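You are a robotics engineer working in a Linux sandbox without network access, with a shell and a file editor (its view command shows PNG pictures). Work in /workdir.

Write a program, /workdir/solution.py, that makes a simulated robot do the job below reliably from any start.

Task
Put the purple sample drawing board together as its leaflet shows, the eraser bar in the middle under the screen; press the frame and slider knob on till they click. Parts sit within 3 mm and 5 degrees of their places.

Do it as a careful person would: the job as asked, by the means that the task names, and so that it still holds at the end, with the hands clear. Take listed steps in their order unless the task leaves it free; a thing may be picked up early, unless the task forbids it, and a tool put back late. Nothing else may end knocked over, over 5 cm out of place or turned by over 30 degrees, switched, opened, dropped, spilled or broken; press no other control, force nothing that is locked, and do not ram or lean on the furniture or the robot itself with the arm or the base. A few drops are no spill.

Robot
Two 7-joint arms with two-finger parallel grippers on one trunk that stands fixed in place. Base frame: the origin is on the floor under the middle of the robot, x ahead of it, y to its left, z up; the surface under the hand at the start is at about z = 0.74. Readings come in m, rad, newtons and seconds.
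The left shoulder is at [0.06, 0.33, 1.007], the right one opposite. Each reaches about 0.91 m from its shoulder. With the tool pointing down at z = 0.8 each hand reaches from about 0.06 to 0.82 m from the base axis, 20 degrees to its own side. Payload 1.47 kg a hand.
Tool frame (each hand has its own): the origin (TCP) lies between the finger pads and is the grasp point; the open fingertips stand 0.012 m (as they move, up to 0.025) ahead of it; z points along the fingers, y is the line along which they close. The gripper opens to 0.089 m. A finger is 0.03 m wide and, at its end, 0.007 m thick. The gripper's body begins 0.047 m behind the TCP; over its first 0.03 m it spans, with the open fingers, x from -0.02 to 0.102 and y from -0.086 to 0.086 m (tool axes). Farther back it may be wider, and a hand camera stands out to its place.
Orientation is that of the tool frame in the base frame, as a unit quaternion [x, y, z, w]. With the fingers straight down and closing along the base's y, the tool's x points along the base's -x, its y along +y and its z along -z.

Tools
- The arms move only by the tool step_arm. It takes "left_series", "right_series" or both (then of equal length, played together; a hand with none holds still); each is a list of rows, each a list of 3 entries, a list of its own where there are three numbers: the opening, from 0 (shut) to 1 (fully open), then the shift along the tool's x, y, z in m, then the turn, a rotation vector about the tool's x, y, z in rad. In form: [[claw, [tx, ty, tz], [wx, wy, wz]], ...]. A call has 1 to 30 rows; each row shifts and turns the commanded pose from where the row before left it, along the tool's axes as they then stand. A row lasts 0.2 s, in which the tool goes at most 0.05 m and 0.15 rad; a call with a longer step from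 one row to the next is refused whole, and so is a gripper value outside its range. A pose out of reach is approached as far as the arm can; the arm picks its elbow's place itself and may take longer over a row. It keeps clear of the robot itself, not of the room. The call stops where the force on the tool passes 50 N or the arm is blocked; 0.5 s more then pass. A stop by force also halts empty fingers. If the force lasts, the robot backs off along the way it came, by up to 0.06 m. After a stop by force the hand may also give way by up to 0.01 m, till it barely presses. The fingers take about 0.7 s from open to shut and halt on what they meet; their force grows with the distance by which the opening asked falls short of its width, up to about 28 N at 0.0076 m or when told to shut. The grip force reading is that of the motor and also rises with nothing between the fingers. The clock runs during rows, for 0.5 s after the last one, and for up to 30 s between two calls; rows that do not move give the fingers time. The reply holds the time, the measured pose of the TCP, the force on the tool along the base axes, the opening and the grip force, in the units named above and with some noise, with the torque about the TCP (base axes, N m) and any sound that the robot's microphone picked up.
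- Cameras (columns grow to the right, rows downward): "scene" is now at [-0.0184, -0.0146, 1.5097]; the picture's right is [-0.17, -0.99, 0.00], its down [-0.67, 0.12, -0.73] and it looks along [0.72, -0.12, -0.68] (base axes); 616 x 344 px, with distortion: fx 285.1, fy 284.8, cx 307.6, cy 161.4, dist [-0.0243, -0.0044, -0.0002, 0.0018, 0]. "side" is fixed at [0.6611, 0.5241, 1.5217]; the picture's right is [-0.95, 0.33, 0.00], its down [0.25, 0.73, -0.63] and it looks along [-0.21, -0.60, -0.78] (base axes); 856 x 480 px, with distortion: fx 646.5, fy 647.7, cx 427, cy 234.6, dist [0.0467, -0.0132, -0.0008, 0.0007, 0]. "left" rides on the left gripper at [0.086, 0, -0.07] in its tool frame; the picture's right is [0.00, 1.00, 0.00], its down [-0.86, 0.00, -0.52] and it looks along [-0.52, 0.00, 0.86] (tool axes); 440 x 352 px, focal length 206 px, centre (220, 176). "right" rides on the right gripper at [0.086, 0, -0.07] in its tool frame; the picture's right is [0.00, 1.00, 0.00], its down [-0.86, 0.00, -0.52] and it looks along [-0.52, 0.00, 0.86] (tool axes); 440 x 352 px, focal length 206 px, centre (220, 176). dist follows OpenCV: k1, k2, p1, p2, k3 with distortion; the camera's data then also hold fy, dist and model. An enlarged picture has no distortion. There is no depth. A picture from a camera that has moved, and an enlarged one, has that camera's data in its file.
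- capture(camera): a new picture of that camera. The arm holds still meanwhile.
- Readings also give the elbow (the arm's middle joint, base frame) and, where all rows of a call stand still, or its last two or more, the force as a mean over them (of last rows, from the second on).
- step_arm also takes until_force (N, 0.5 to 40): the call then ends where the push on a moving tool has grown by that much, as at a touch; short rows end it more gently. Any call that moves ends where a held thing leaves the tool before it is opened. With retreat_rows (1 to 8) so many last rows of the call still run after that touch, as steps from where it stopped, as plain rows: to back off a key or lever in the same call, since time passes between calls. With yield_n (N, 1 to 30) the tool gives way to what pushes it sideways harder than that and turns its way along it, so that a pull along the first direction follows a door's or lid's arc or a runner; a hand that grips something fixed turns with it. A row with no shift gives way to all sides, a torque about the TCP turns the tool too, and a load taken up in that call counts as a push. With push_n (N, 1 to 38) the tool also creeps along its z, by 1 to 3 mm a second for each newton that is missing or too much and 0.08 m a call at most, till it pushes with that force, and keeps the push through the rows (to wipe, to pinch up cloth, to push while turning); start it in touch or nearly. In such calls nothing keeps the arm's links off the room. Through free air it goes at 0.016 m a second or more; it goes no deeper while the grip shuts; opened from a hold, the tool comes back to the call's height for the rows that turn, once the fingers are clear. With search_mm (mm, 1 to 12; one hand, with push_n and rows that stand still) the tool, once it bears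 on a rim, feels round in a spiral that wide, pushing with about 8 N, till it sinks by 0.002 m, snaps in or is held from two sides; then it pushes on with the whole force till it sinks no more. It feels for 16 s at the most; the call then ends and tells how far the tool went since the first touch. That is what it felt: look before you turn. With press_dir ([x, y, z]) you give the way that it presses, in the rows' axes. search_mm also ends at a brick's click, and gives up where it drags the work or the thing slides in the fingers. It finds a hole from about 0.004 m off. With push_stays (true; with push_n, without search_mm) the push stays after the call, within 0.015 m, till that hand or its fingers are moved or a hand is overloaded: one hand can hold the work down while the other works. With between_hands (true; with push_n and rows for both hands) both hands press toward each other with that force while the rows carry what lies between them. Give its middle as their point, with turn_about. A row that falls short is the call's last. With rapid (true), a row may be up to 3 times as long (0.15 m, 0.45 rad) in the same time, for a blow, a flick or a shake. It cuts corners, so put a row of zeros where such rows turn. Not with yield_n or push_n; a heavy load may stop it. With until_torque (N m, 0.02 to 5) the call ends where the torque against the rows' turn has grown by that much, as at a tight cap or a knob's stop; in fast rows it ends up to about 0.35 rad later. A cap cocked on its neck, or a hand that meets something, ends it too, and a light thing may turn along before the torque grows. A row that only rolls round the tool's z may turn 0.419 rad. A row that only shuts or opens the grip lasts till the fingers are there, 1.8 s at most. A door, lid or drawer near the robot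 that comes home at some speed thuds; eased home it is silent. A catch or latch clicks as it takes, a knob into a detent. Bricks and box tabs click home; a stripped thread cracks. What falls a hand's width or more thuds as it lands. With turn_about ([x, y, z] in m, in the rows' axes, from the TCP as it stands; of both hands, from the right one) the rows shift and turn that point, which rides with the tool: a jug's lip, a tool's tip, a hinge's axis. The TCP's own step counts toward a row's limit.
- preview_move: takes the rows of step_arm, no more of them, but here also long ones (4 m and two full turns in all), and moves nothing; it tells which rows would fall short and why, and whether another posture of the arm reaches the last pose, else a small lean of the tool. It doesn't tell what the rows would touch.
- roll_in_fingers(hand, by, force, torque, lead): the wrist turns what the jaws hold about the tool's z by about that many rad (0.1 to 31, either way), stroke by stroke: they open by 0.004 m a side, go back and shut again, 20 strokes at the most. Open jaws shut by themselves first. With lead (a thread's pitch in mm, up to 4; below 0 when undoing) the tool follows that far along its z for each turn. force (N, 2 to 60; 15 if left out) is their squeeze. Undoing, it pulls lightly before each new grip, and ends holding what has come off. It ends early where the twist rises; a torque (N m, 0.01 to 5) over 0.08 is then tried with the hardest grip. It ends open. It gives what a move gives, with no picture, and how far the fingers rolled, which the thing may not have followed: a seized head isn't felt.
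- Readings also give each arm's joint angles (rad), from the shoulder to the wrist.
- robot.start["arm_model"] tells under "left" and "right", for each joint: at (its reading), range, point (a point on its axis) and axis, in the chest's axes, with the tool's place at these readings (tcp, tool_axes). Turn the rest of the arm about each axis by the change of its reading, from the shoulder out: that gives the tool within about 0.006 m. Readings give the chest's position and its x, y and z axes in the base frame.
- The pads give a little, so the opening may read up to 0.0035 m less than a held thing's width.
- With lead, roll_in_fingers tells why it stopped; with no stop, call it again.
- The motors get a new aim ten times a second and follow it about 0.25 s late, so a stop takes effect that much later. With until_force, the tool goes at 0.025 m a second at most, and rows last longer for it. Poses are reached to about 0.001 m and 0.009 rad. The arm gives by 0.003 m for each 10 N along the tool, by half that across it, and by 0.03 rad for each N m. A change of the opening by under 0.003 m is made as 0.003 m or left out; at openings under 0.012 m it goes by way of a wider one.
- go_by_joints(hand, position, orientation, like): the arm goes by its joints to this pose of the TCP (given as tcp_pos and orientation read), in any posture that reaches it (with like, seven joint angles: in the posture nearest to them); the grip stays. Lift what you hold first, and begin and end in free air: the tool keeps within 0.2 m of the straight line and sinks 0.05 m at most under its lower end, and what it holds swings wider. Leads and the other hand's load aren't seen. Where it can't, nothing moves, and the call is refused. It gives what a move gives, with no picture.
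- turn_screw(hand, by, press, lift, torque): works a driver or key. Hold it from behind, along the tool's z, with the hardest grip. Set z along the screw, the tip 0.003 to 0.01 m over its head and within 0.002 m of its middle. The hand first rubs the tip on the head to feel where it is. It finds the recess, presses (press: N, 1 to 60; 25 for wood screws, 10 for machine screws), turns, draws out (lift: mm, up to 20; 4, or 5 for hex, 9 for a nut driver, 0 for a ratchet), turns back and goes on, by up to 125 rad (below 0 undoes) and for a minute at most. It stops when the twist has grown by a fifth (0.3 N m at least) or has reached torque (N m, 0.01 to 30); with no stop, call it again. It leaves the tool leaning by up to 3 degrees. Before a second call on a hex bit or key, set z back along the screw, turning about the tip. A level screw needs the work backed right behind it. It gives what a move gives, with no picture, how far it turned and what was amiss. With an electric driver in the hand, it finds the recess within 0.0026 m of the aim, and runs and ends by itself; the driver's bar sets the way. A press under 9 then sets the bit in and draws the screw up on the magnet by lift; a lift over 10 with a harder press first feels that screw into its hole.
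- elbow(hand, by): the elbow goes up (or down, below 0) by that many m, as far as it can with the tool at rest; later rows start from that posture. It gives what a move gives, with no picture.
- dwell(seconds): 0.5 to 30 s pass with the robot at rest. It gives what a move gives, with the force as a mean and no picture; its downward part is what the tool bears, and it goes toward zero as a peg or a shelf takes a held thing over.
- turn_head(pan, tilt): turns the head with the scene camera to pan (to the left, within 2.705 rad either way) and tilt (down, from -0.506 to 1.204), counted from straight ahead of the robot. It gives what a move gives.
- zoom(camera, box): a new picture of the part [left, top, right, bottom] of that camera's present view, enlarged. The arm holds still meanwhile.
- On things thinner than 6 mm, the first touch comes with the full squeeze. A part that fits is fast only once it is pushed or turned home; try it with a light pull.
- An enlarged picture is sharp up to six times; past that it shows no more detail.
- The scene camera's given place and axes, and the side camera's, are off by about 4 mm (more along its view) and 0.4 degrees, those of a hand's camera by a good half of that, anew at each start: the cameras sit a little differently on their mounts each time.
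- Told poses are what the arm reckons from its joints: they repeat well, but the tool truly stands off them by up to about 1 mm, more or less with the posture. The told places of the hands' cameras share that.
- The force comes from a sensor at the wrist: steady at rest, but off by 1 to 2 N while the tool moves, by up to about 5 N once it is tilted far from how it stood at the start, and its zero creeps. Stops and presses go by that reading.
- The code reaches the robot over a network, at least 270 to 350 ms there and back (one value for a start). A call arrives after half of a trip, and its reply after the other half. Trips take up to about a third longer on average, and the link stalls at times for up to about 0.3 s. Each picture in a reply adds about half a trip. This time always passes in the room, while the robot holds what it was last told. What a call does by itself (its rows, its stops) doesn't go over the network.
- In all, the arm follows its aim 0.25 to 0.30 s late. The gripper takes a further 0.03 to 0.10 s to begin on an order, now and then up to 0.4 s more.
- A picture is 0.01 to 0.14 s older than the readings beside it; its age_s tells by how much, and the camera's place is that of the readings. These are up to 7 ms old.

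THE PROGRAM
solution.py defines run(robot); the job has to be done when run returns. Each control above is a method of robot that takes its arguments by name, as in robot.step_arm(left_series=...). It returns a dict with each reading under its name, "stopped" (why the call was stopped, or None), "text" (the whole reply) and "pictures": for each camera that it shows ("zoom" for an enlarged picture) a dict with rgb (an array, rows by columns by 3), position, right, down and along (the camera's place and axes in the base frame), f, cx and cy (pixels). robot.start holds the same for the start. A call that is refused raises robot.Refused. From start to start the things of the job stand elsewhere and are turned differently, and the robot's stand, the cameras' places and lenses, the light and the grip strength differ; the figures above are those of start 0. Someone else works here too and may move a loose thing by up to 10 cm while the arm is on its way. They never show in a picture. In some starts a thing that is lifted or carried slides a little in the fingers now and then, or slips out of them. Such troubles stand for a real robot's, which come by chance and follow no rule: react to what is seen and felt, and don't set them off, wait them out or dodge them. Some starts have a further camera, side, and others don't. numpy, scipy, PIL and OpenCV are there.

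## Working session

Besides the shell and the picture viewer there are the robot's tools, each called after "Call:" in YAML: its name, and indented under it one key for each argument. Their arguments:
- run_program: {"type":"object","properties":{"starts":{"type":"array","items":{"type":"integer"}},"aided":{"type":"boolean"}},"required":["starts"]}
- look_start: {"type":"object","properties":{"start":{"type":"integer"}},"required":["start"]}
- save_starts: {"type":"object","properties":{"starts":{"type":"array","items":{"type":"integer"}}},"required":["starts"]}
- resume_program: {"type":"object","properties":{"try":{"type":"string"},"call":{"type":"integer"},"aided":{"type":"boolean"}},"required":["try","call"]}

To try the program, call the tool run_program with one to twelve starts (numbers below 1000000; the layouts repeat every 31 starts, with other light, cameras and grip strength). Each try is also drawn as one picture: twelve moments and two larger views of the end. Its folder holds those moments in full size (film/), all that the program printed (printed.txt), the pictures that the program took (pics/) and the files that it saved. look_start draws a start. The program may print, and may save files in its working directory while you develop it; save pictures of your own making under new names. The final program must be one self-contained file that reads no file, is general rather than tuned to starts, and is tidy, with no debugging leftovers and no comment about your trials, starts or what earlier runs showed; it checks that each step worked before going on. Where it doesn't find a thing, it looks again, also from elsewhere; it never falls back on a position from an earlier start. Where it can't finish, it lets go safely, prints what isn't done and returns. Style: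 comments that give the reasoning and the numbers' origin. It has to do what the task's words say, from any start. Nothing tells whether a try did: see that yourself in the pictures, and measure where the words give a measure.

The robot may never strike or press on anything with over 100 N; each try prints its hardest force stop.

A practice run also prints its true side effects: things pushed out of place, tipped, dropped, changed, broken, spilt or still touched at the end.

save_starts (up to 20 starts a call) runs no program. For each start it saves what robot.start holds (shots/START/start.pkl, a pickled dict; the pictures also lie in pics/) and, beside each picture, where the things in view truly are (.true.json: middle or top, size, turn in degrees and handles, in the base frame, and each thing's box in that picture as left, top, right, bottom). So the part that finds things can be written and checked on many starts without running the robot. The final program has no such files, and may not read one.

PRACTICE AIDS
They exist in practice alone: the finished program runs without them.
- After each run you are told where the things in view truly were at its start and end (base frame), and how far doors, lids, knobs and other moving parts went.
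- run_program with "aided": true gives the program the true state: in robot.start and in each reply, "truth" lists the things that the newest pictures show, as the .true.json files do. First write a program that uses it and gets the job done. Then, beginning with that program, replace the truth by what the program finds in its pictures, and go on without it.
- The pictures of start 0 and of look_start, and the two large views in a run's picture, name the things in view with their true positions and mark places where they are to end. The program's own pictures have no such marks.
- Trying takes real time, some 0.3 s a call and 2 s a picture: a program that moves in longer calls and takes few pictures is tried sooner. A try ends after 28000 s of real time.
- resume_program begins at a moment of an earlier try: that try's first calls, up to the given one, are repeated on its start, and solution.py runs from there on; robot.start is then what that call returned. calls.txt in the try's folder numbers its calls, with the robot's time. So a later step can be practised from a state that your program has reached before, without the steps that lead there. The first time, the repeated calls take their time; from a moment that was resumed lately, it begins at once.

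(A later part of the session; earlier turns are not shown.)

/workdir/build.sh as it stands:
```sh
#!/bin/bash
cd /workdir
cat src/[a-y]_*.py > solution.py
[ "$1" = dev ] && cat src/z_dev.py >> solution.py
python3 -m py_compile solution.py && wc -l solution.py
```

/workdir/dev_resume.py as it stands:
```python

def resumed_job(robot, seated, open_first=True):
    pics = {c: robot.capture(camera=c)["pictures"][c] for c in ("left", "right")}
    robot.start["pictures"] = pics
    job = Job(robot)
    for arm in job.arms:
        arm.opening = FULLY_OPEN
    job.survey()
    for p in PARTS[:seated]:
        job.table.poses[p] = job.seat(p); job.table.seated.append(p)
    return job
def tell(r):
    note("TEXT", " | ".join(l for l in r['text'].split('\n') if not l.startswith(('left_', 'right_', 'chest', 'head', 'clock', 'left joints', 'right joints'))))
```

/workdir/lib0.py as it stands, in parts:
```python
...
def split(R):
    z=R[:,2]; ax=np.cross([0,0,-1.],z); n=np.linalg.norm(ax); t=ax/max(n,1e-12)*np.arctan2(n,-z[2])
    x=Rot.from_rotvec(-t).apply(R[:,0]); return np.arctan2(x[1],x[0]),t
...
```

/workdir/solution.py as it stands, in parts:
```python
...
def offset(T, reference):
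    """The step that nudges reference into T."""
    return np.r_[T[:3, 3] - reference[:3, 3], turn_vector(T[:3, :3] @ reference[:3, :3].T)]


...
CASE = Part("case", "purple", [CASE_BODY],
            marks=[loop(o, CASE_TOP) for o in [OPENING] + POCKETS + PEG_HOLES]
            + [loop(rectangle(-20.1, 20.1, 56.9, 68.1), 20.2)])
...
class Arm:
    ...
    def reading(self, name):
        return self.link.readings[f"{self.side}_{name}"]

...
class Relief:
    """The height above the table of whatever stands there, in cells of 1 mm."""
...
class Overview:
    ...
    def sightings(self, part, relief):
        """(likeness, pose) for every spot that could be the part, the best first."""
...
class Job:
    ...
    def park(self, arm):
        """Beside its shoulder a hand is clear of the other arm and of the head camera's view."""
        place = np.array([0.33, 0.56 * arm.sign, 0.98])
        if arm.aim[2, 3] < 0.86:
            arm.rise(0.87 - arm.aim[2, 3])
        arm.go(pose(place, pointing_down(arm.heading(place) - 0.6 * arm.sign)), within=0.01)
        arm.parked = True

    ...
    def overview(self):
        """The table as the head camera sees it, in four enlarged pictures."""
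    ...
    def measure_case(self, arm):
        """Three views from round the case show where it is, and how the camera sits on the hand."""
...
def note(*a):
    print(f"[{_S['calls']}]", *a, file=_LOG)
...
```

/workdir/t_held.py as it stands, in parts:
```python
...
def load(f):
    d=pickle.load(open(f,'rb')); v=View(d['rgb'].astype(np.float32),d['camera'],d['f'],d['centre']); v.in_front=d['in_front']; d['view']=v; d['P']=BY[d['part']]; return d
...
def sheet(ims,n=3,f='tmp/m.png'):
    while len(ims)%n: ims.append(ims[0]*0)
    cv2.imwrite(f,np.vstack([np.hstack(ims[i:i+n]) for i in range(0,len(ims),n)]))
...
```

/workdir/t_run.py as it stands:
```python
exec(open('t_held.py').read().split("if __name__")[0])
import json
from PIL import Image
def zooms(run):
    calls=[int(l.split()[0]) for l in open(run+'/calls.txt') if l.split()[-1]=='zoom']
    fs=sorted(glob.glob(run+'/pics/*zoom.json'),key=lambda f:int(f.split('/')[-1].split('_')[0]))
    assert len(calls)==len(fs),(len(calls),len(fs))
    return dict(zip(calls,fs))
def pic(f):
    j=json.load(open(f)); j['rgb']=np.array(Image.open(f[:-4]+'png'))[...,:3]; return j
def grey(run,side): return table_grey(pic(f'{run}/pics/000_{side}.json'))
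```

```bash
cd /workdir && sed -n 1,140p runs/024_start50/log.txt | cut -c1-210
```

```text
[0] recover t=0
[0] survey t=0
[8]   sighted {'cas': (691, -16, 9, 0), 'era': (584, 165, 11, 0), 'scr': (769, 280, 19, 0), 'tri': (462, 91, 11, 0), 'squ': (711, 163, 10, 0), 'rou': (527, 89, 10, 0), 'fra': (654, -206, 8, 0), 'kno': (811, -13
[8] measure_case right t=13
[17]     fit 11 case [0.87 0.44] 1750 d [ 2.11  1.04 -0.01  0.    0.   -0.12] z -0.0 tilt 0.0
[17]   sighted {'cas': (682, -10, 9, 0), 'era': (575, 171, 11, 0), 'scr': (760, 286, 19, 0), 'tri': (453, 96, 11, 0), 'squ': (702, 169, 10, 0), 'rou': (517, 95, 10, 0), 'fra': (645, -201, 8, 0), 'kno': (802, -1
[17] install eraser bar t=33
[17] locate left eraser bar t=33
[17] measure_case left t=33
[27]     fit 21 case [0.88 0.45] 1759 d [ 2.87 -0.4   0.    0.   -0.   -0.24] z 0.0 tilt 0.0
[33]     fit 30 eraser bar [0.73 0.63 0.93 0.93 0.62 0.93 0.63 0.91] 512 d [ 5.7  -1.08 -0.96 -0.45 -0.09 -0.12] z -1.0 tilt 0.4
[33] aside 256.32 above -5.30
[33]   plan right hold 1 pitch 16 roll 0 cost 2.2 staged False tilt after 0
[33] grasp eraser bar  t=64
[39] TROUBLE grasp it is no longer where it was
[39]     fit 39 eraser bar [0.] 302 d [0. 0. 0. 0. 0. 0.] z -0.1 tilt 0.0
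[39] recover t=79
[39] survey t=79
[47]   sighted {'cas': (685, -12, 10, 0), 'era': (621, 135, 11, 0), 'scr': (760, 286, 19, 0), 'tri': (453, 96, 11, 0), 'squ': (702, 169, 10, 0), 'rou': (517, 95, 10, 0), 'fra': (645, -201, 8, 0), 'kno': (802, -
[47] install eraser bar t=89
[47] locate left eraser bar t=89
[53]     fit 50 eraser bar [0.72 0.64 0.91 0.64 0.92 0.91 0.64 0.9 ] 514 d [ 4.99 -1.74 -0.37 -0.21 -0.17 -0.3 ] z -0.4 tilt 0.3
[53] aside 203.63 above -5.26
[53]   plan right hold 1 pitch 16 roll 0 cost 2.2 staged False tilt after 0
[53] grasp eraser bar  t=104
[63]     fit 59 eraser bar [0.71] 302 d [ 0.11  1.95  0.   -0.   -0.    0.18] z -0.1 tilt 0.0
[64]     r {'until_force': 4} F [-0.5, 0.5, 0.0] gap 0.0204 z 0.7697 
[67] insert eraser bar  t=130
[72]     fit 72 eraser bar [0.54 0.56 0.54 0.53 0.42 0.31 0.58 0.55 0.55 0.44 0.37] 177 d [ 0.11 -0.14  0.38  0.6   0.31  0.06] z 31.2 tilt 0.8
[72]     fit 72 case [0.42 0.92] 237 d [-1.95  0.99  0.07  0.    0.    0.27] z 0.1 tilt 0.0
[72] align: 3.73 8.96
[74]     r {'until_force': 4} F [0.1, -0.1, 0.0] gap 0.012 z 0.7925 
[76]     fit 76 eraser bar [0.58 0.61 0.56 0.52 0.52 0.44 0.7  0.68 0.64 0.58 0.43] 184 d [-0.13  0.78 -0.11 -2.96 -0.33 -0.02] z 22.9 tilt 2.8
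[76]     fit 76 case [0.94] 210 d [-0.16  0.06 -0.14  0.    0.   -0.01] z -0.1 tilt 0.0
[76] align: 1.21 1.37
[76]       settle [ 0.85  0.2   1.13  0.22 -0.31  0.17] 1.16
[77]       settle [-0.45 -0.3   0.43 -0.09  0.06 -0.1 ] 0.57
[78]       settle [ 0.65 -0.6  -0.47 -0.09  0.06 -0.1 ] 0.72
[79]       settle [-0.45  0.7  -0.37 -0.09  0.06 -0.1 ] 0.69
[80]       settle [ 0.75 -0.5   0.73 -0.09  0.06 -0.1 ] 0.82
[81]       settle [-0.15 -0.5  -0.07  0.32  0.07  0.31] 0.48
[82]       settle [-0.55  0.3  -0.07  0.08 -0.    0.3 ] 0.75
[84]     r {'until_force': 4} F [0.1, 0.3, 0.8] gap 0.012 z 0.7771 stopped in row 13 (right hand): touch; the commanded pose now lies on the row's line, as far along as the tool got
[84] down: missing 2.2
[88] locate right eraser bar t=159
[94]     fit 91 case [0.97] 996 d [-0.22  0.6   0.07  0.   -0.01 -0.01] z 0.0 tilt 0.0
[94]     fit 91 eraser bar [0.92 0.93 0.65 0.92 0.65 0.92 0.65 0.92 0.91] 495 d [-0.16 -2.43  1.65 -2.47  0.17 -0.41] z 6.8 tilt 2.5
[94] aside 3.18 above 2.38
[94]   plan right hold 1 pitch 16 roll 0 cost 1.9 staged False tilt after 0
[94] grasp eraser bar  t=168
[101]     fit 99 eraser bar [0.75] 302 d [ 0.15 -0.27  0.01 -0.03 -0.    0.49] z 7.6 tilt 0.0
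[102]     r {'until_force': 4} F [-0.1, 0.2, 0.0] gap 0.0211 z 0.7766 
[105] insert eraser bar  t=188
[109]     fit 109 eraser bar [0.76 0.76 0.73 0.75 0.65 0.63 0.86 0.84 0.76 0.68 0.62] 184 d [ 0.02  0.29  0.31 -1.95 -0.1  -0.03] z 29.3 tilt 2.0
[109]     fit 109 case [0.95] 208 d [ 0.47 -0.62 -0.02  0.    0.    0.04] z -0.0 tilt 0.0
[109] align: 0.58 7.06
[111]     r {'until_force': 4} F [-0.2, 0.0, -0.1] gap 0.012 z 0.789 
[113]     fit 113 eraser bar [0.83 0.84 0.82 0.78 0.57 0.48 0.84 0.84 0.77 0.73 0.59] 184 d [-0.06  0.02 -0.5  -0.2   0.    0.11] z 19.8 tilt 0.1
[113]     fit 113 case [0.96] 208 d [-0.11  0.07 -0.04  0.    0.   -0.  ] z -0.1 tilt 0.0
[113] align: 0.40 1.83
[113]       settle [ 0.11  0.13 -1.61  0.24 -0.06 -0.18] 0.3
[114]       settle [-0.19  0.53 -0.71 -0.24 -0.06 -0.18] 0.52
[115]       settle [ 0.61 -0.57  0.49  0.07 -0.12  0.22] 0.85
[116]       settle [-0.19  0.23  0.29  0.07 -0.12  0.22] 0.33
[117]     r {'until_force': 4} F [0.0, -0.1, 2.5] gap 0.012 z 0.7747 
[117] down: missing 0.5
[121] locate right eraser bar t=209
[128]     fit 125 case [0.97] 995 d [-0.25  0.53  0.11  0.   -0.01 -0.04] z 0.0 tilt 0.0
[128]     fit 125 eraser bar [0.93 0.93 0.67 0.92 0.67 0.93 0.67 0.92 0.92] 484 d [-0.47  0.04 -0.44  0.1   0.23  0.18] z 4.7 tilt 0.3
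[128] aside 0.66 above -0.58
[128] install screen t=219
[128] locate left screen t=219
[136]     fit 133 screen [0.53 0.98 0.98 0.98 0.98 0.98 0.98 0.98] 687 d [ 4.3  -1.65 -5.94  0.23  0.16 -0.4 ] z 10.0 tilt 0.2
[136] aside 393.69 above -1.99
[136]   plan left hold 0 pitch 8 roll 0 cost 5.7 staged False tilt after 0
[136] grasp screen  t=236
[144]     fit 141 screen [0.91] 390 d [-0.88 -0.44  0.64 -0.15  0.02 -0.05] z 10.7 tilt 0.2
[145]     l {'until_force': 4} F [0.1, 0.1, 0.2] gap 0.0668 z 0.7768 
[148] insert screen  t=255
[153] TROUBLE go the left arm fell short by 30 mm
[153] recover t=262
[153] set_down left  t=262
[157]     l {'until_force': 4} F [0.0, 0.2, -0.3] gap 0.058 z 0.765 
[161] survey t=275
[169]   sighted {'cas': (683, -10, 10, 0), 'era': (682, 2, 16, 0), 'scr': (448, -30, 3, 0), 'tri': (453, 96, 11, 0), 'squ': (702, 169, 10, 0), 'rou': (517, 95, 10, 0), 'fra': (645, -201, 8, 0), 'kno': (802, -12
[169] install screen t=283
[169] locate right screen t=283
[176]     fit 172 screen [0.97 0.97 0.97 0.97 0.97 0.97 0.97 0.96] 684 d [ 1.22  0.62 -0.8   0.31  0.34 -0.07] z -0.7 tilt 0.2
[176] aside 237.43 above -12.14
[176]   plan right hold 0 pitch 8 roll 0 cost 1.8 staged False tilt after 0
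[176] grasp screen  t=300
[181]     fit 179 screen [0.93] 377 d [-0.37 -0.25 -0.   -0.    0.02 -0.  ] z -0.1 tilt 0.0
[182]     r {'until_force': 4} F [-0.3, 0.1, 0.5] gap 0.0668 z 0.7658 
[185] insert screen  t=314
[189]     fit 189 screen [1.] 263 d [ 0.05 -0.15  0.02 -0.02 -0.02  0.01] z 29.3 tilt 0.3
[189]     fit 189 case [1.] 224 d [-0.36 -0.15  0.19  0.   -0.   -0.01] z 0.2 tilt 0.0
[189] align: 0.53 7.24
[191]     r {'until_force': 4} F [-0.2, 0.1, 0.0] gap 0.058 z 0.7879 
[193]     fit 193 screen [1.] 263 d [ 0.01  0.04  0.01 -0.01  0.01 -0.  ] z 21.8 tilt 0.3
[193]     fit 193 case [1.] 188 d [ 0.02  0.01 -0.18  0.   -0.    0.  ] z 0.1 tilt 0.0
[193] align: 0.49 0.44
[193]       settle [-0.2   0.53 -0.25 -0.29  0.05 -0.01] 0.44
[194]       settle [-0.1   0.23 -0.35  0.29  0.16 -0.09] 0.46
[195]       settle [-0.2   0.43 -0.35  0.17  0.04  0.02] 0.52
[196]       settle [-0.1  -0.47  0.75 -0.29  0.05 -0.01] 0.62
[197]       settle [-0.1  -0.37 -0.75 -0.29  0.05 -0.01] 0.52
[198]       settle [-0.2   0.33  0.35  0.17  0.04  0.02] 0.42
[199]     r {'until_force': 4} F [0.0, 0.2, 1.1] gap 0.058 z 0.7802 stopped in row 8 (right hand): touch; the commanded pose now lies on the row's line, as far along as the tool got
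[199] down: missing 2.0
[203] locate right screen t=337
[209]     fit 206 case [0.93] 1249 d [ 0.09  0.07  0.16 -0.   -0.01  0.01] z 0.2 tilt 0.0
[209]     fit 206 screen [0.99 1.   0.99 1.   1.   0.89 0.87 0.99 1.  ] 626 d [-0.19  0.49 -0.28 -0.02  0.02  0.06] z 11.8 tilt 0.0
[209] aside 0.56 above -0.40
[209] install triangle stamp t=344
[209] locate left triangle stamp t=344
[217]     fit 214 triangle stamp [0.97 0.9  0.89 0.92 0.78 0.92 0.91 0.91] 257 d [ 2.53 -1.21 -5.42  0.29  0.78 -0.45] z -5.4 tilt 0.8
[217] aside 355.82 above -19.31
[217]   plan right hold 0 pitch 24 roll 0 cost 2.6 staged False tilt after 0
[217] grasp triangle stamp  t=361
[224]     fit 223 triangle stamp [0.65] 149 d [-1.06  0.16  0.01  0.06 -0.03  0.26] z -6.0 tilt 0.1
[225]     r {'until_force': 4} F [-0.4, 0.0, 1.5] gap 0.0216 z 0.7768 stopped in row 8 (right hand): touch; the commanded pose now lies on the row's line, as far along as the tool got
[225] TROUBLE grasp the fingers met something on the way down
[225] recover t=378
[228] survey t=383
[236]   sighted {'cas': (682, -10, 10, 0), 'era': (682, 1, 16, 0), 'scr': (682, -18, 15, 0), 'tri': (454, 97, 11, 0), 'squ': (702, 169, 10, 0), 'rou': (517, 95, 10, 0), 'fra': (645, -201, 8, 0), 'kno': (802, -1
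[236] install triangle stamp t=391
[236] locate left triangle stamp t=391
[242]     fit 239 triangle stamp [0.95 0.83 0.81 0.82 0.82 0.82 0.82 0.82] 259 d [ 2.73 -0.97 -5.4   0.33  0.8  -0.25] z -5.4 tilt 0.9
[242] aside 355.19 above -19.50
[242]   plan right hold 0 pitch 32 roll 0 cost 3.0 staged False tilt after 0
[242] grasp triangle stamp  t=405
[251]     fit 248 triangle stamp [0.73] 195 d [ 0.74 -0.33  0.03 -0.01 -0.    0.3 ] z -6.2 tilt 0.0
[252]     r {'until_force': 4} F [-0.3, -1.0, 3.8] gap 0.0211 z 0.7751 
[252] TROUBLE grasp the fingers met something on the way down
[252] recover t=425
[255] survey t=430
[263]   sighted {'cas': (682, -10, 10, 0), 'era': (682, 1, 16, 0), 'scr': (682, -18, 15, 0), 'tri': (453, 98, 11, 0), 'squ': (702, 169, 10, 0), 'rou': (517, 95, 10, 0), 'fra': (645, -201, 8, 0), 'kno': (802, -1
[263] install triangle stamp t=438
[263] locate left triangle stamp t=438
[269]     fit 266 triangle stamp [0.96 0.89 0.87 0.88 0.83 0.89 0.88 0.87] 260 d [ 2.5  -1.32 -5.38  0.33  0.85 -0.24] z -5.4 tilt 0.9
```

```bash
cd /workdir && cat > tmp/x.py <<'E'
exec(open('t_run.py').read())
run='runs/024_start50'
Z=zooms(run)
for n,f in Z.items():
    j=json.load(open(f))
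    if n<150 or 280<n<330:
        print(n,f.split('/')[-1],{k:(np.round(v,3).tolist() if not isinstance(v,(str,dict)) and v is not None else v) for k,v in j.items() if k in('camera','f','cx','cy','position','age_s')}, Image.open(f[:-4]+'png').size)
print(json.load(open(Z[21])))
E
python3 tmp/x.py; sed -n 1,12p runs/024_start50/calls.txt
```

```text
5 007_zoom.json {'position': [-0.026, -0.0, 1.499], 'f': 849.1, 'cx': 598.3, 'cy': 273.6, 'age_s': 0.022} (616, 346)
6 008_zoom.json {'position': [-0.026, -0.0, 1.499], 'f': 848.7, 'cx': 598.3, 'cy': 50.3, 'age_s': 0.026} (616, 346)
7 009_zoom.json {'position': [-0.026, -0.0, 1.499], 'f': 854.6, 'cx': 1.0, 'cy': 273.8, 'age_s': 0.043} (616, 346)
8 010_zoom.json {'position': [-0.026, -0.0, 1.499], 'f': 854.2, 'cx': 1.0, 'cy': 50.0, 'age_s': 0.046} (616, 346)
11 014_zoom.json {'position': [0.738, -0.07, 0.976], 'f': 295.3, 'cx': 221.4, 'cy': 222.6, 'age_s': 0.041} (440, 352)
14 018_zoom.json {'position': [0.736, 0.005, 0.982], 'f': 295.3, 'cx': 221.2, 'cy': 222.8, 'age_s': 0.027} (440, 352)
17 021_zoom.json {'position': [0.678, 0.052, 0.977], 'f': 294.8, 'cx': 220.7, 'cy': 222.7, 'age_s': 0.044} (440, 352)
21 027_zoom.json {'position': [0.729, 0.04, 0.977], 'f': 294.7, 'cx': 218.7, 'cy': 223.0, 'age_s': 0.028} (440, 352)
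24 030_zoom.json {'position': [0.724, -0.035, 0.983], 'f': 294.5, 'cx': 220.4, 'cy': 223.0, 'age_s': 0.044} (440, 352)
27 034_zoom.json {'position': [0.664, -0.079, 0.978], 'f': 295.3, 'cx': 220.4, 'cy': 222.2, 'age_s': 0.031} (440, 352)
30 038_zoom.json {'position': [0.587, 0.124, 0.935], 'f': 468.2, 'cx': 221.2, 'cy': 248.8, 'age_s': 0.024} (440, 352)
33 041_zoom.json {'position': [0.611, 0.202, 0.936], 'f': 469.9, 'cx': 221.6, 'cy': 249.2, 'age_s': 0.047} (440, 352)
39 050_zoom.json {'position': [0.646, 0.185, 0.881], 'f': 452.6, 'cx': 221.4, 'cy': 74.2, 'age_s': 0.051} (440, 352)
44 057_zoom.json {'position': [-0.026, -0.0, 1.499], 'f': 849.1, 'cx': 598.3, 'cy': 273.6, 'age_s': 0.023} (616, 346)
45 058_zoom.json {'position': [-0.026, -0.0, 1.499], 'f': 848.7, 'cx': 598.3, 'cy': 50.3, 'age_s': 0.043} (616, 346)
46 059_zoom.json {'position': [-0.026, -0.0, 1.499], 'f': 854.6, 'cx': 1.0, 'cy': 273.8, 'age_s': 0.037} (616, 346)
47 060_zoom.json {'position': [-0.026, -0.0, 1.499], 'f': 854.2, 'cx': 1.0, 'cy': 50.0, 'age_s': 0.047} (616, 346)
50 064_zoom.json {'position': [0.632, 0.087, 0.936], 'f': 468.7, 'cx': 221.0, 'cy': 249.2, 'age_s': 0.034} (440, 352)
53 068_zoom.json {'position': [0.658, 0.165, 0.935], 'f': 467.5, 'cx': 221.0, 'cy': 250.4, 'age_s': 0.03} (440, 352)
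59 076_zoom.json {'position': [0.693, 0.146, 0.88], 'f': 451.0, 'cx': 219.0, 'cy': 72.4, 'age_s': 0.044} (440, 352)
72 091_zoom.json {'position': [0.687, 0.067, 0.892], 'f': 392.9, 'cx': 220.0, 'cy': 57.0, 'age_s': 0.037} (440, 352)
76 096_zoom.json {'position': [0.684, 0.068, 0.885], 'f': 393.0, 'cx': 219.8, 'cy': 57.8, 'age_s': 0.044} (440, 352)
91 114_zoom.json {'position': [0.686, 0.05, 0.942], 'f': 469.3, 'cx': 220.7, 'cy': 252.5, 'age_s': 0.032} (440, 352)
94 117_zoom.json {'position': [0.725, -0.022, 0.942], 'f': 471.9, 'cx': 222.5, 'cy': 250.1, 'age_s': 0.038} (440, 352)
99 123_zoom.json {'position': [0.683, 0.066, 0.889], 'f': 450.8, 'cx': 219.3, 'cy': 74.0, 'age_s': 0.041} (440, 352)
109 134_zoom.json {'position': [0.684, 0.068, 0.89], 'f': 390.3, 'cx': 219.6, 'cy': 58.0, 'age_s': 0.047} (440, 352)
113 139_zoom.json {'position': [0.684, 0.066, 0.882], 'f': 390.5, 'cx': 219.9, 'cy': 59.5, 'age_s': 0.04} (440, 352)
125 152_zoom.json {'position': [0.688, 0.05, 0.941], 'f': 469.9, 'cx': 219.4, 'cy': 251.2, 'age_s': 0.022} (440, 352)
128 156_zoom.json {'position': [0.726, -0.021, 0.941], 'f': 469.0, 'cx': 218.7, 'cy': 251.9, 'age_s': 0.042} (440, 352)
133 162_zoom.json {'position': [0.784, 0.245, 0.943], 'f': 371.7, 'cx': 217.4, 'cy': 235.9, 'age_s': 0.049} (440, 352)
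136 165_zoom.json {'position': [0.789, 0.326, 0.943], 'f': 373.8, 'cx': 218.1, 'cy': 232.5, 'age_s': 0.029} (440, 352)
141 171_zoom.json {'position': [0.771, 0.368, 0.878], 'f': 353.9, 'cx': 221.2, 'cy': 107.7, 'age_s': 0.041} (440, 352)
283 322_zoom.json {'position': [0.804, -0.06, 0.917], 'f': 427.8, 'cx': 219.8, 'cy': 55.6, 'age_s': 0.048} (440, 352)
287 326_zoom.json {'position': [0.803, -0.064, 0.915], 'f': 447.1, 'cx': 220.0, 'cy': 55.3, 'age_s': 0.034} (440, 352)
303 343_zoom.json {'position': [0.788, -0.009, 0.949], 'f': 506.3, 'cx': 221.4, 'cy': 257.2, 'age_s': 0.052} (440, 352)
306 346_zoom.json {'position': [0.75, -0.08, 0.95], 'f': 507.8, 'cx': 221.8, 'cy': 254.2, 'age_s': 0.049} (440, 352)
311 351_zoom.json {'position': [-0.026, -0.0, 1.499], 'f': 849.1, 'cx': 598.3, 'cy': 273.6, 'age_s': 0.027} (616, 346)
312 352_zoom.json {'position': [-0.026, -0.0, 1.499], 'f': 848.7, 'cx': 598.3, 'cy': 50.3, 'age_s': 0.04} (616, 346)
313 353_zoom.json {'position': [-0.026, -0.0, 1.499], 'f': 854.6, 'cx': 1.0, 'cy': 273.8, 'age_s': 0.047} (616, 346)
314 354_zoom.json {'position': [-0.026, -0.0, 1.499], 'f': 854.2, 'cx': 1.0, 'cy': 50.0, 'age_s': 0.028} (616, 346)
319 359_zoom.json {'position': [0.728, -0.066, 0.978], 'f': 296.3, 'cx': 220.9, 'cy': 222.6, 'age_s': 0.041} (440, 352)
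322 362_zoom.json {'position': [0.726, 0.009, 0.983], 'f': 295.8, 'cx': 220.1, 'cy': 224.4, 'age_s': 0.031} (440, 352)
325 365_zoom.json {'position': [0.668, 0.055, 0.978], 'f': 295.9, 'cx': 219.2, 'cy': 222.8, 'age_s': 0.044} (440, 352)
328 369_zoom.json {'position': [0.777, -0.006, 0.937], 'f': 772.6, 'cx': 218.9, 'cy': 301.4, 'age_s': 0.028} (440, 352)
{'position': [0.7294, 0.0395, 0.9772], 'right': [0.349, -0.9279, 0.1308], 'down': [-0.8702, -0.2691, 0.4126], 'along': [-0.3477, -0.2579, -0.9015], 'f': 294.7, 'cx': 218.7, 'cy': 223.0, 'age_s': 0.028}
1 5.8 s step_arm
2 11.6 s step_arm
3 13.1 s turn_head
4 13.4 s capture
5 13.9 s zoom
6 14.4 s zoom
7 14.8 s zoom
8 15.3 s zoom
9 22.4 s step_arm
10 23.8 s dwell
11 24.1 s zoom
12 26.9 s step_arm
```

```bash
cd /workdir && grep -n "measure_case\|locate left" runs/024_start50/log.txt | head -30; cat > tmp/x.py <<'E'
exec(open('t_run.py').read())
run='runs/024_start50'
Z=zooms(run)
def norm(f):
    j=pic(f); k=400/j['f']
    M=np.array([[k,0,320-k*j['cx']],[0,k,200-k*j['cy']]])
    return cv2.warpAffine(j['rgb'][...,::-1].copy(),M,(640,560))
import sys
ims=[]
for f in [run+'/pics/000_left.json']+[Z[n] for n in (21,24,133,141,283)]:
    im=norm(f); cv2.putText(im,f[-13:],(4,16),0,0.5,(0,255,255)); ims.append(im)
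sheet(ims)
E
python3 tmp/x.py
```

```text
4:[8] measure_case right t=13
8:[17] locate left eraser bar t=33
9:[17] measure_case left t=33
21:[47] locate left eraser bar t=89
72:[128] locate left screen t=219
115:[209] locate left triangle stamp t=344
127:[236] locate left triangle stamp t=391
139:[263] locate left triangle stamp t=438
163:[299] locate left triangle stamp t=493
169:[314] measure_case right t=511
200:[364] locate left square stamp t=590
218:[405] locate left square stamp t=649
234:[445] measure_case right t=711
262:[496] locate left round stamp t=795
274:[525] locate left round stamp t=839
286:[549] locate left round stamp t=876
308:[585] locate left round stamp t=934
314:[599] measure_case right t=950
423:[813] locate left eraser bar t=1330
439:[843] locate left eraser bar t=1381
455:[873] locate left eraser bar t=1432
```

View /workdir/tmp/m.png

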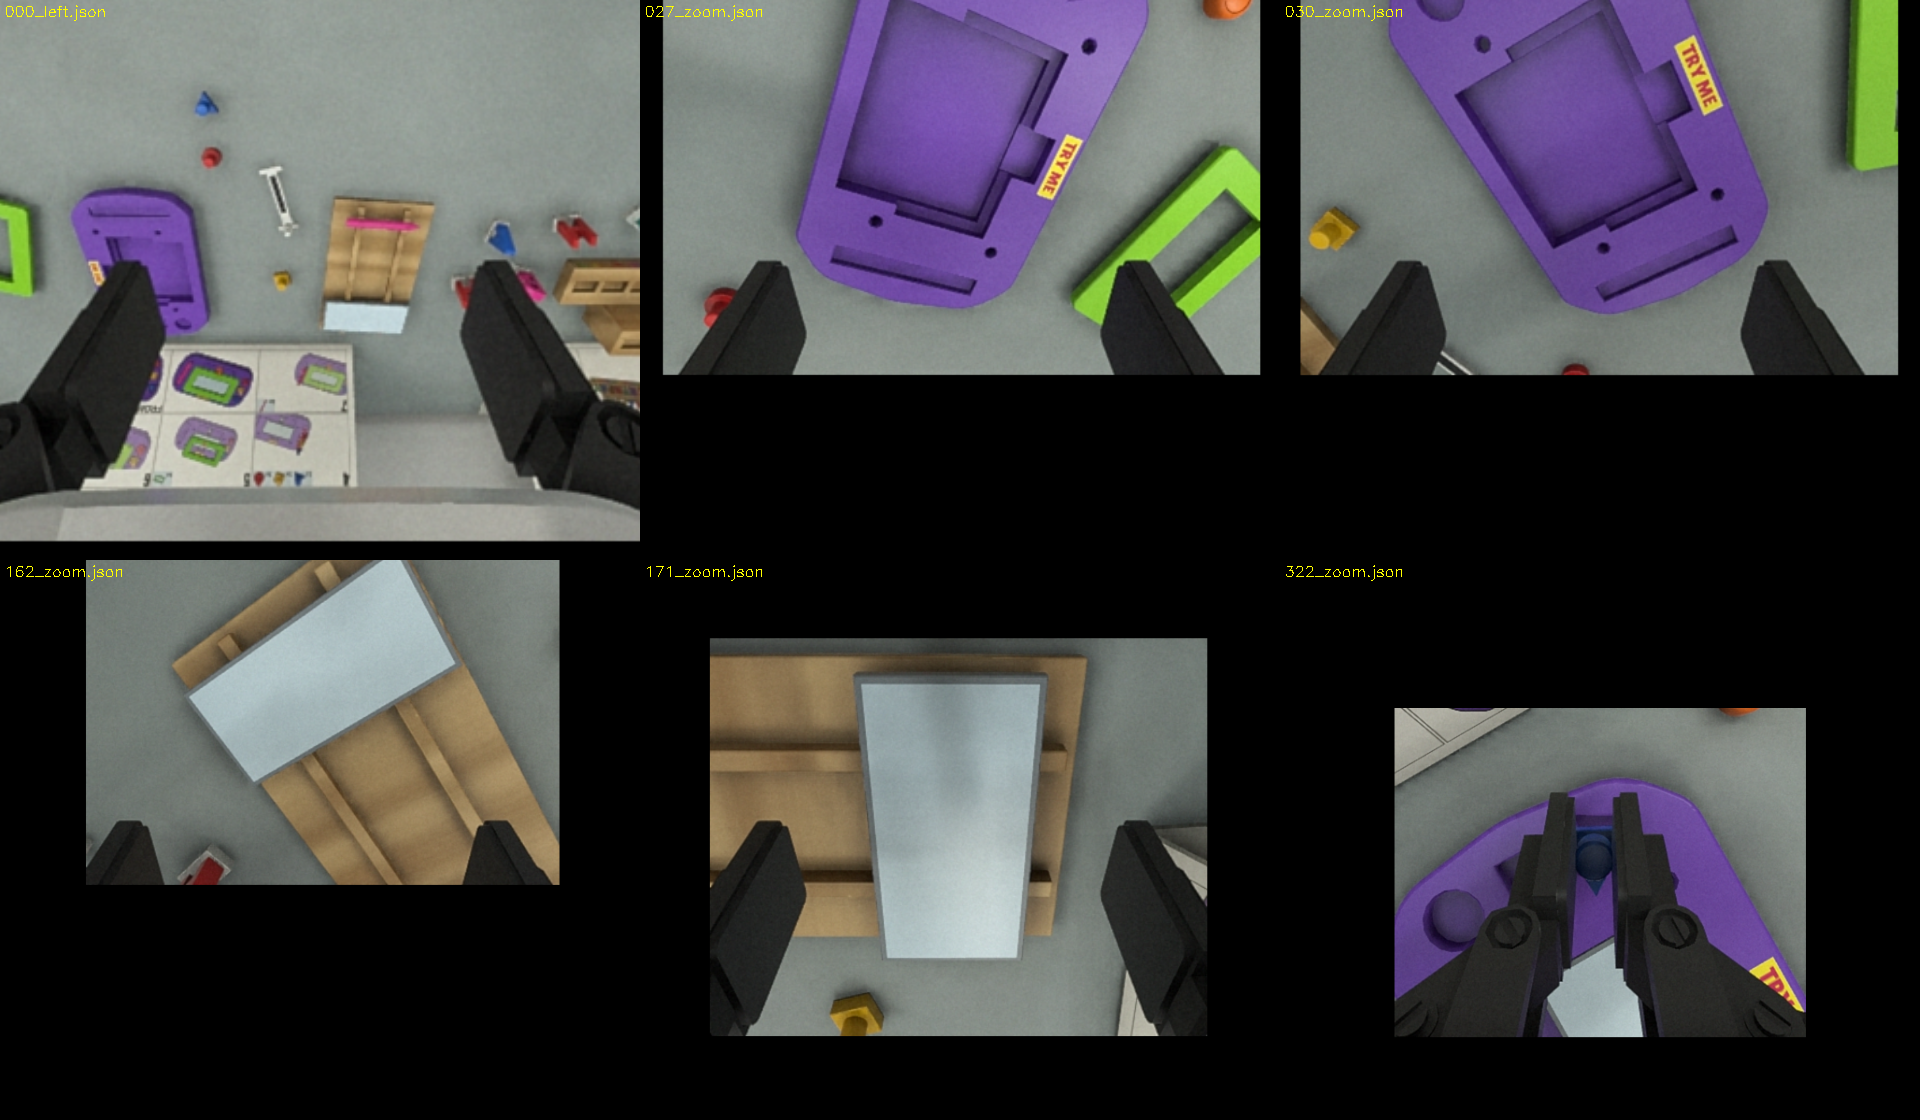

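View /workdir/runs/024_start50/film.png

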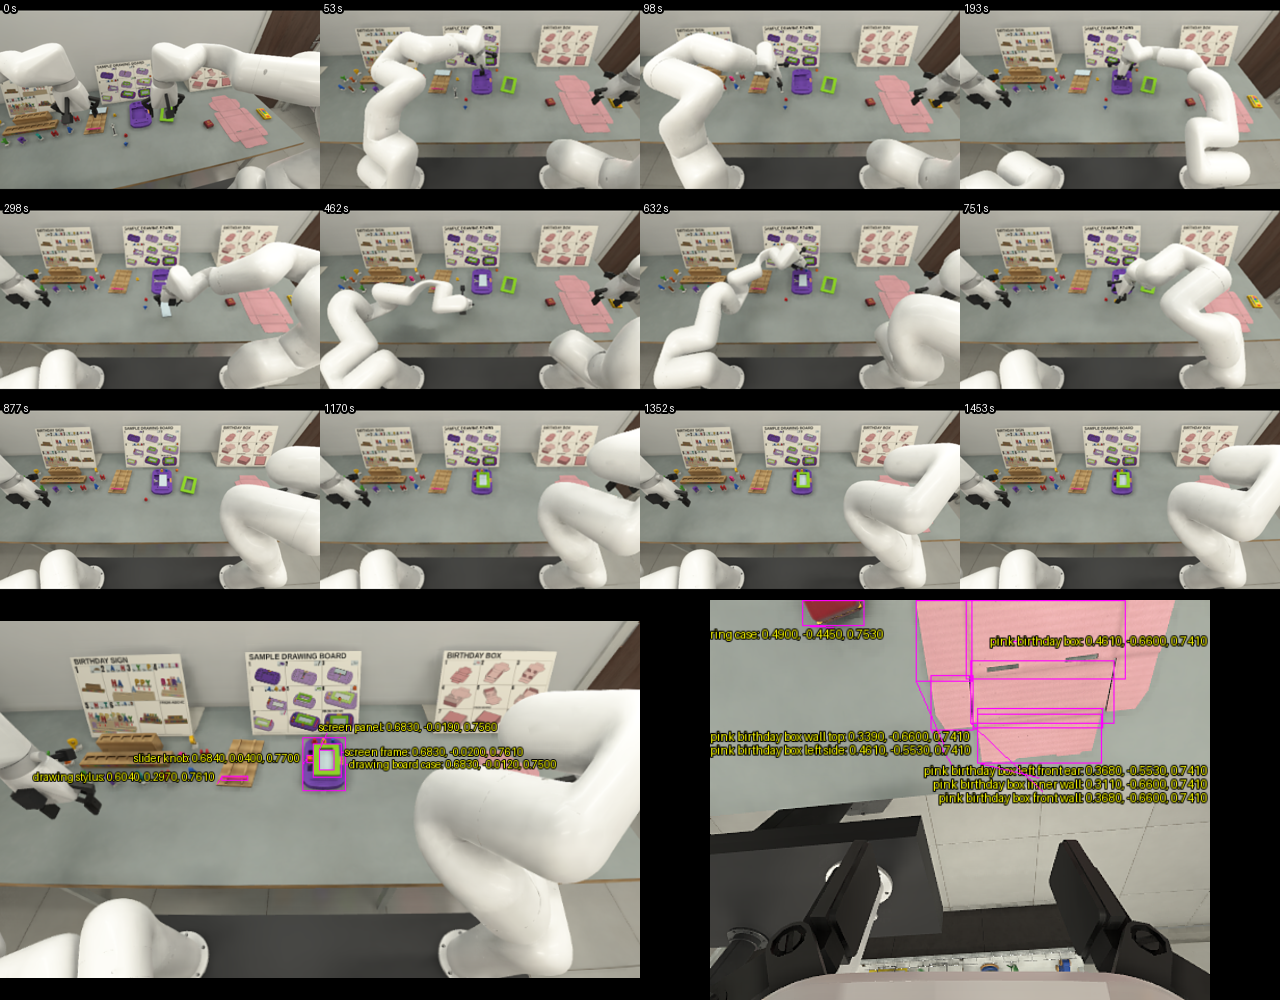

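```bash
cd /workdir && sed -n 50,60p runs/024_start50/calls.txt; sed -n 126,160p runs/024_start50/calls.txt; ls runs/024_start50/film
```

```text
50 99.2 s zoom
51 102.3 s step_arm
52 103.6 s dwell
53 103.9 s zoom
54 106.2 s step_arm
55 109.8 s step_arm
56 115.0 s step_arm
57 116.8 s step_arm
58 118.1 s dwell
59 118.5 s zoom
60 120.5 s step_arm
126 217.3 s step_arm
127 218.7 s dwell
128 219.0 s zoom
129 221.1 s step_arm
130 225.7 s step_arm
131 229.4 s step_arm
132 230.8 s dwell
133 231.1 s zoom
134 234.2 s step_arm
135 235.5 s dwell
136 235.8 s zoom
137 240.3 s step_arm
138 241.3 s step_arm
139 242.4 s step_arm
140 243.8 s dwell
141 244.1 s zoom
142 245.8 s step_arm
143 247.0 s step_arm
144 248.2 s step_arm
145 250.7 s step_arm
146 251.7 s step_arm
147 253.5 s step_arm
148 254.8 s step_arm
149 255.9 s step_arm
150 259.4 s step_arm
151 260.4 s step_arm
152 261.4 s step_arm
153 262.5 s step_arm
154 263.7 s step_arm
155 266.1 s step_arm
156 267.2 s step_arm
157 269.8 s step_arm
158 270.8 s step_arm
159 272.1 s step_arm
160 273.3 s step_arm
00_0s.png
01_53s.png
02_98s.png
03_193s.png
04_298s.png
05_462s.png
06_632s.png
07_751s.png
08_877s.png
09_1170s.png
10_1352s.png
11_1453s.png
```

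```bash
cd /workdir && cat > exp.py <<'E'

def run(robot):
    pics = {c: robot.capture(camera=c)["pictures"][c] for c in ("left", "right")}
    robot.start["pictures"] = pics
    job = Job(robot)
    L, R = job.arms
    note("joints", L.reading("joint angles"), R.reading("joint angles"), L.reading("elbow"), L.reading("contact_force"), L.reading("wrist_torque"))
    note("keys", list(robot.start.keys()))
    job.park(L); job.park(R)
    note("joints parked", L.reading("joint angles"), R.reading("joint angles"))
    ov = job.overview()
    job.table.poses[CASE] = ov.sightings(CASE, Relief())[0][1]
    def cal(arm, tag):
        arm.mount = None
        job.measure_case(arm)
        note(tag, arm.side, "mount", offset(arm.mount, np.eye(4)) * 1e3, "case", job.table.poses[CASE][:3, 3] * 1e3, "joints", arm.reading("joint angles"), arm.reading("elbow"))
    cal(L, "as is")
    job.park(L)
    T = L.tool
    for like in ([0.682, -0.236, -0.244, 2.189, -0.061, 1.182, 0], [1.2, 0.3, -1.0, 2.0, 0.3, 1.3, 0]):
        r = job.link("go_by_joints", hand="left", position=T[:3, 3].tolist(), orientation=Rotation.from_matrix(T[:3, :3]).as_quat().tolist(), like=like)
        L.aim = L.tool; tell(r)
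        note("joints parked", L.reading("joint angles"), L.reading("elbow"))
        cal(L, "after joints")
        job.park(L)
    cal(R, "as is")
E
./build.sh dev; cat dev_resume.py exp.py >> solution.py; python3 - <<'E'
import pickle
s=pickle.load(open('/workdir/shots/0/start.pkl','rb'))
print(s.keys()); import pprint; pprint.pprint(s['arm_model'],width=200)
E
```

```text
1719 solution.py
dict_keys(['stopped', 'text', 'clock', 'left_tcp_pos', 'left_orientation', 'left_contact_force', 'left_wrist_torque', 'left_finger_gap', 'left_gripper_force', 'left_joint angles', 'left_elbow', 'right_tcp_pos', 'right_orientation', 'right_contact_force', 'right_wrist_torque', 'right_finger_gap', 'right_gripper_force', 'right_joint angles', 'right_elbow', 'chest position', 'chest axes', 'head pan, tilt', 'pictures', 'arm_model'])
{'left': {'at': [0.68242, -0.23492, -0.24435, 2.18829, -0.06056, 1.18194, -2.67332],
          'axis': [[0.0, 0.0, -1.0], [0.6307, 0.776, 0.0], [0.1807, -0.1469, -0.9725], [0.4294, 0.9014, -0.0563], [-0.8261, 0.4172, 0.3789], [0.4507, 0.8927, -0.0003], [0.0, 0.0004, 1.0]],
          'point': [[0.06, 0.33, 0.0], [0.06, 0.33, 0.0], [0.0071, 0.373, 0.2849], [0.0535, 0.3516, 0.2968], [0.3647, 0.1997, 0.2386], [0.3647, 0.1997, 0.2386], [0.4326, 0.1655, 0.1416]],
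          'range': [[-3.05433, 3.05433], [-2.02458, 2.05949], [-3.05433, 3.05433], [-0.05236, 3.15905], [-3.05433, 3.05433], [-1.65806, 3.10669], [-3.05433, 3.05433]],
          'slides': [False, False, False, False, False, False, False],
          'tcp': [0.4326, 0.1654, -0.0082],
          'tool_axes': [[-1.0, -0.0007, 0.0], [-0.0007, 1.0, -0.0004], [0.0, -0.0004, -1.0]]},
 'right': {'at': [-1.06291, 0.63163, 1.52507, 1.72718, -0.64001, 1.42, -2.57837],
           'axis': [[0.0, 0.0, 1.0], [0.8738, 0.4864, 0.0], [0.2872, -0.5159, 0.807], [-0.3522, 0.7266, 0.5899], [0.8352, 0.5285, -0.1523], [-0.5348, 0.845, -0.0005], [-0.0015, -0.0015, -1.0]],
           'point': [[0.06, -0.33, 0.0], [0.06, -0.33, 0.0], [0.1441, -0.4812, 0.2365], [0.1909, -0.4574, 0.235], [0.5097, -0.3104, 0.2443], [0.5097, -0.3104, 0.2443], [0.5738, -0.2699, 0.1472]],
           'range': [[-3.05433, 3.05433], [-2.02458, 2.05949], [-3.05433, 3.05433], [-0.05236, 3.15905], [-3.05433, 3.05433], [-1.65806, 3.10669], [-3.05433, 3.05433]],
           'slides': [False, False, False, False, False, False, False],
           'tcp': [0.5736, -0.2701, -0.0026],
           'tool_axes': [[-1.0, -0.0009, 0.0015], [-0.0009, 1.0, -0.0015], [-0.0015, -0.0015, -1.0]]}}
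```

Call:
resume_program:
  try: "024_start50"
  call: 136

```text
start 50: the program ran to its end; ended at 327 s after 54 calls; force stops 0; side effects: none; picture: runs/025_start50/film.png
truly, at the start (base frame, m): drawing board case middle [0.684, -0.011, 0.75], turned 179.0 degrees; eraser bar middle [0.579, 0.171, 0.752], turned 103.0 degrees; screen panel middle [0.765, 0.285, 0.76], turned -94.0 degrees; round shape stamp middle [0.522, 0.096, 0.751], turned -10.0 degrees; square shape stamp middle [0.707, 0.169, 0.751], turned -77.0 degrees; triangle shape stamp middle [0.463, 0.101, 0.751], turned -29.0 degrees; drawing stylus middle [0.604, 0.297, 0.761], turned -94.0 degrees; screen frame middle [0.645, -0.201, 0.748], turned -18.0 degrees; slider knob middle [0.802, -0.129, 0.747], turned 27.0 degrees
truly, at the end (base frame, m): drawing board case middle [0.684, -0.011, 0.75], turned 179.0 degrees; eraser bar middle [0.684, 0.001, 0.757], turned 179.0 degrees; screen panel middle [0.765, 0.285, 0.76], turned -94.0 degrees; round shape stamp middle [0.522, 0.096, 0.751], turned -10.0 degrees; square shape stamp middle [0.707, 0.169, 0.751], turned -77.0 degrees; triangle shape stamp middle [0.463, 0.101, 0.751], turned -29.0 degrees; drawing stylus middle [0.604, 0.297, 0.761], turned -94.0 degrees; screen frame middle [0.645, -0.201, 0.748], turned -18.0 degrees; slider knob middle [0.802, -0.129, 0.747], turned 27.0 degrees; drawing board leaflet middle [0.939, 0.06, 0.873], turned -90.0 degrees; parts rest middle [0.695, 0.29, 0.75], turned -94.0 degrees; capital t sign letter middle [0.605, 0.62, 0.765], turned -125.0 degrees; capital h sign letter middle [0.61, 0.53, 0.765], turned -78.0 degrees; capital r sign letter middle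 [0.6, 0.72, 0.765], turned -30.0 degrees; capital a sign letter middle [0.625, 0.445, 0.765], turned 170.0 degrees; capital b sign letter middle [0.695, 0.495, 0.765], turned -110.0 degrees
truly, parts that move: pink birthday box left front ear turns from 90 (shut) to 0 (open) degrees: -0 at the start, -0 to -0 on the way, -0 at the end; pink birthday box wall top turns from 90 (shut) to 0 (open) degrees: -0 at the start, -0 to -0 on the way, -0 at the end; pink birthday box inner wall turns from 90 (shut) to 0 (open) degrees: -0 at the start, -0 to -0 on the way, -0 at the end; pink birthday box front wall turns from 90 (shut) to 0 (open) degrees: -0 at the start, -0 to -0 on the way, -0 at the end; pink birthday box left side turns from 90 (shut) to 0 (open) degrees: -0 at the start, -0 to -0 on the way, -0 at the end
```

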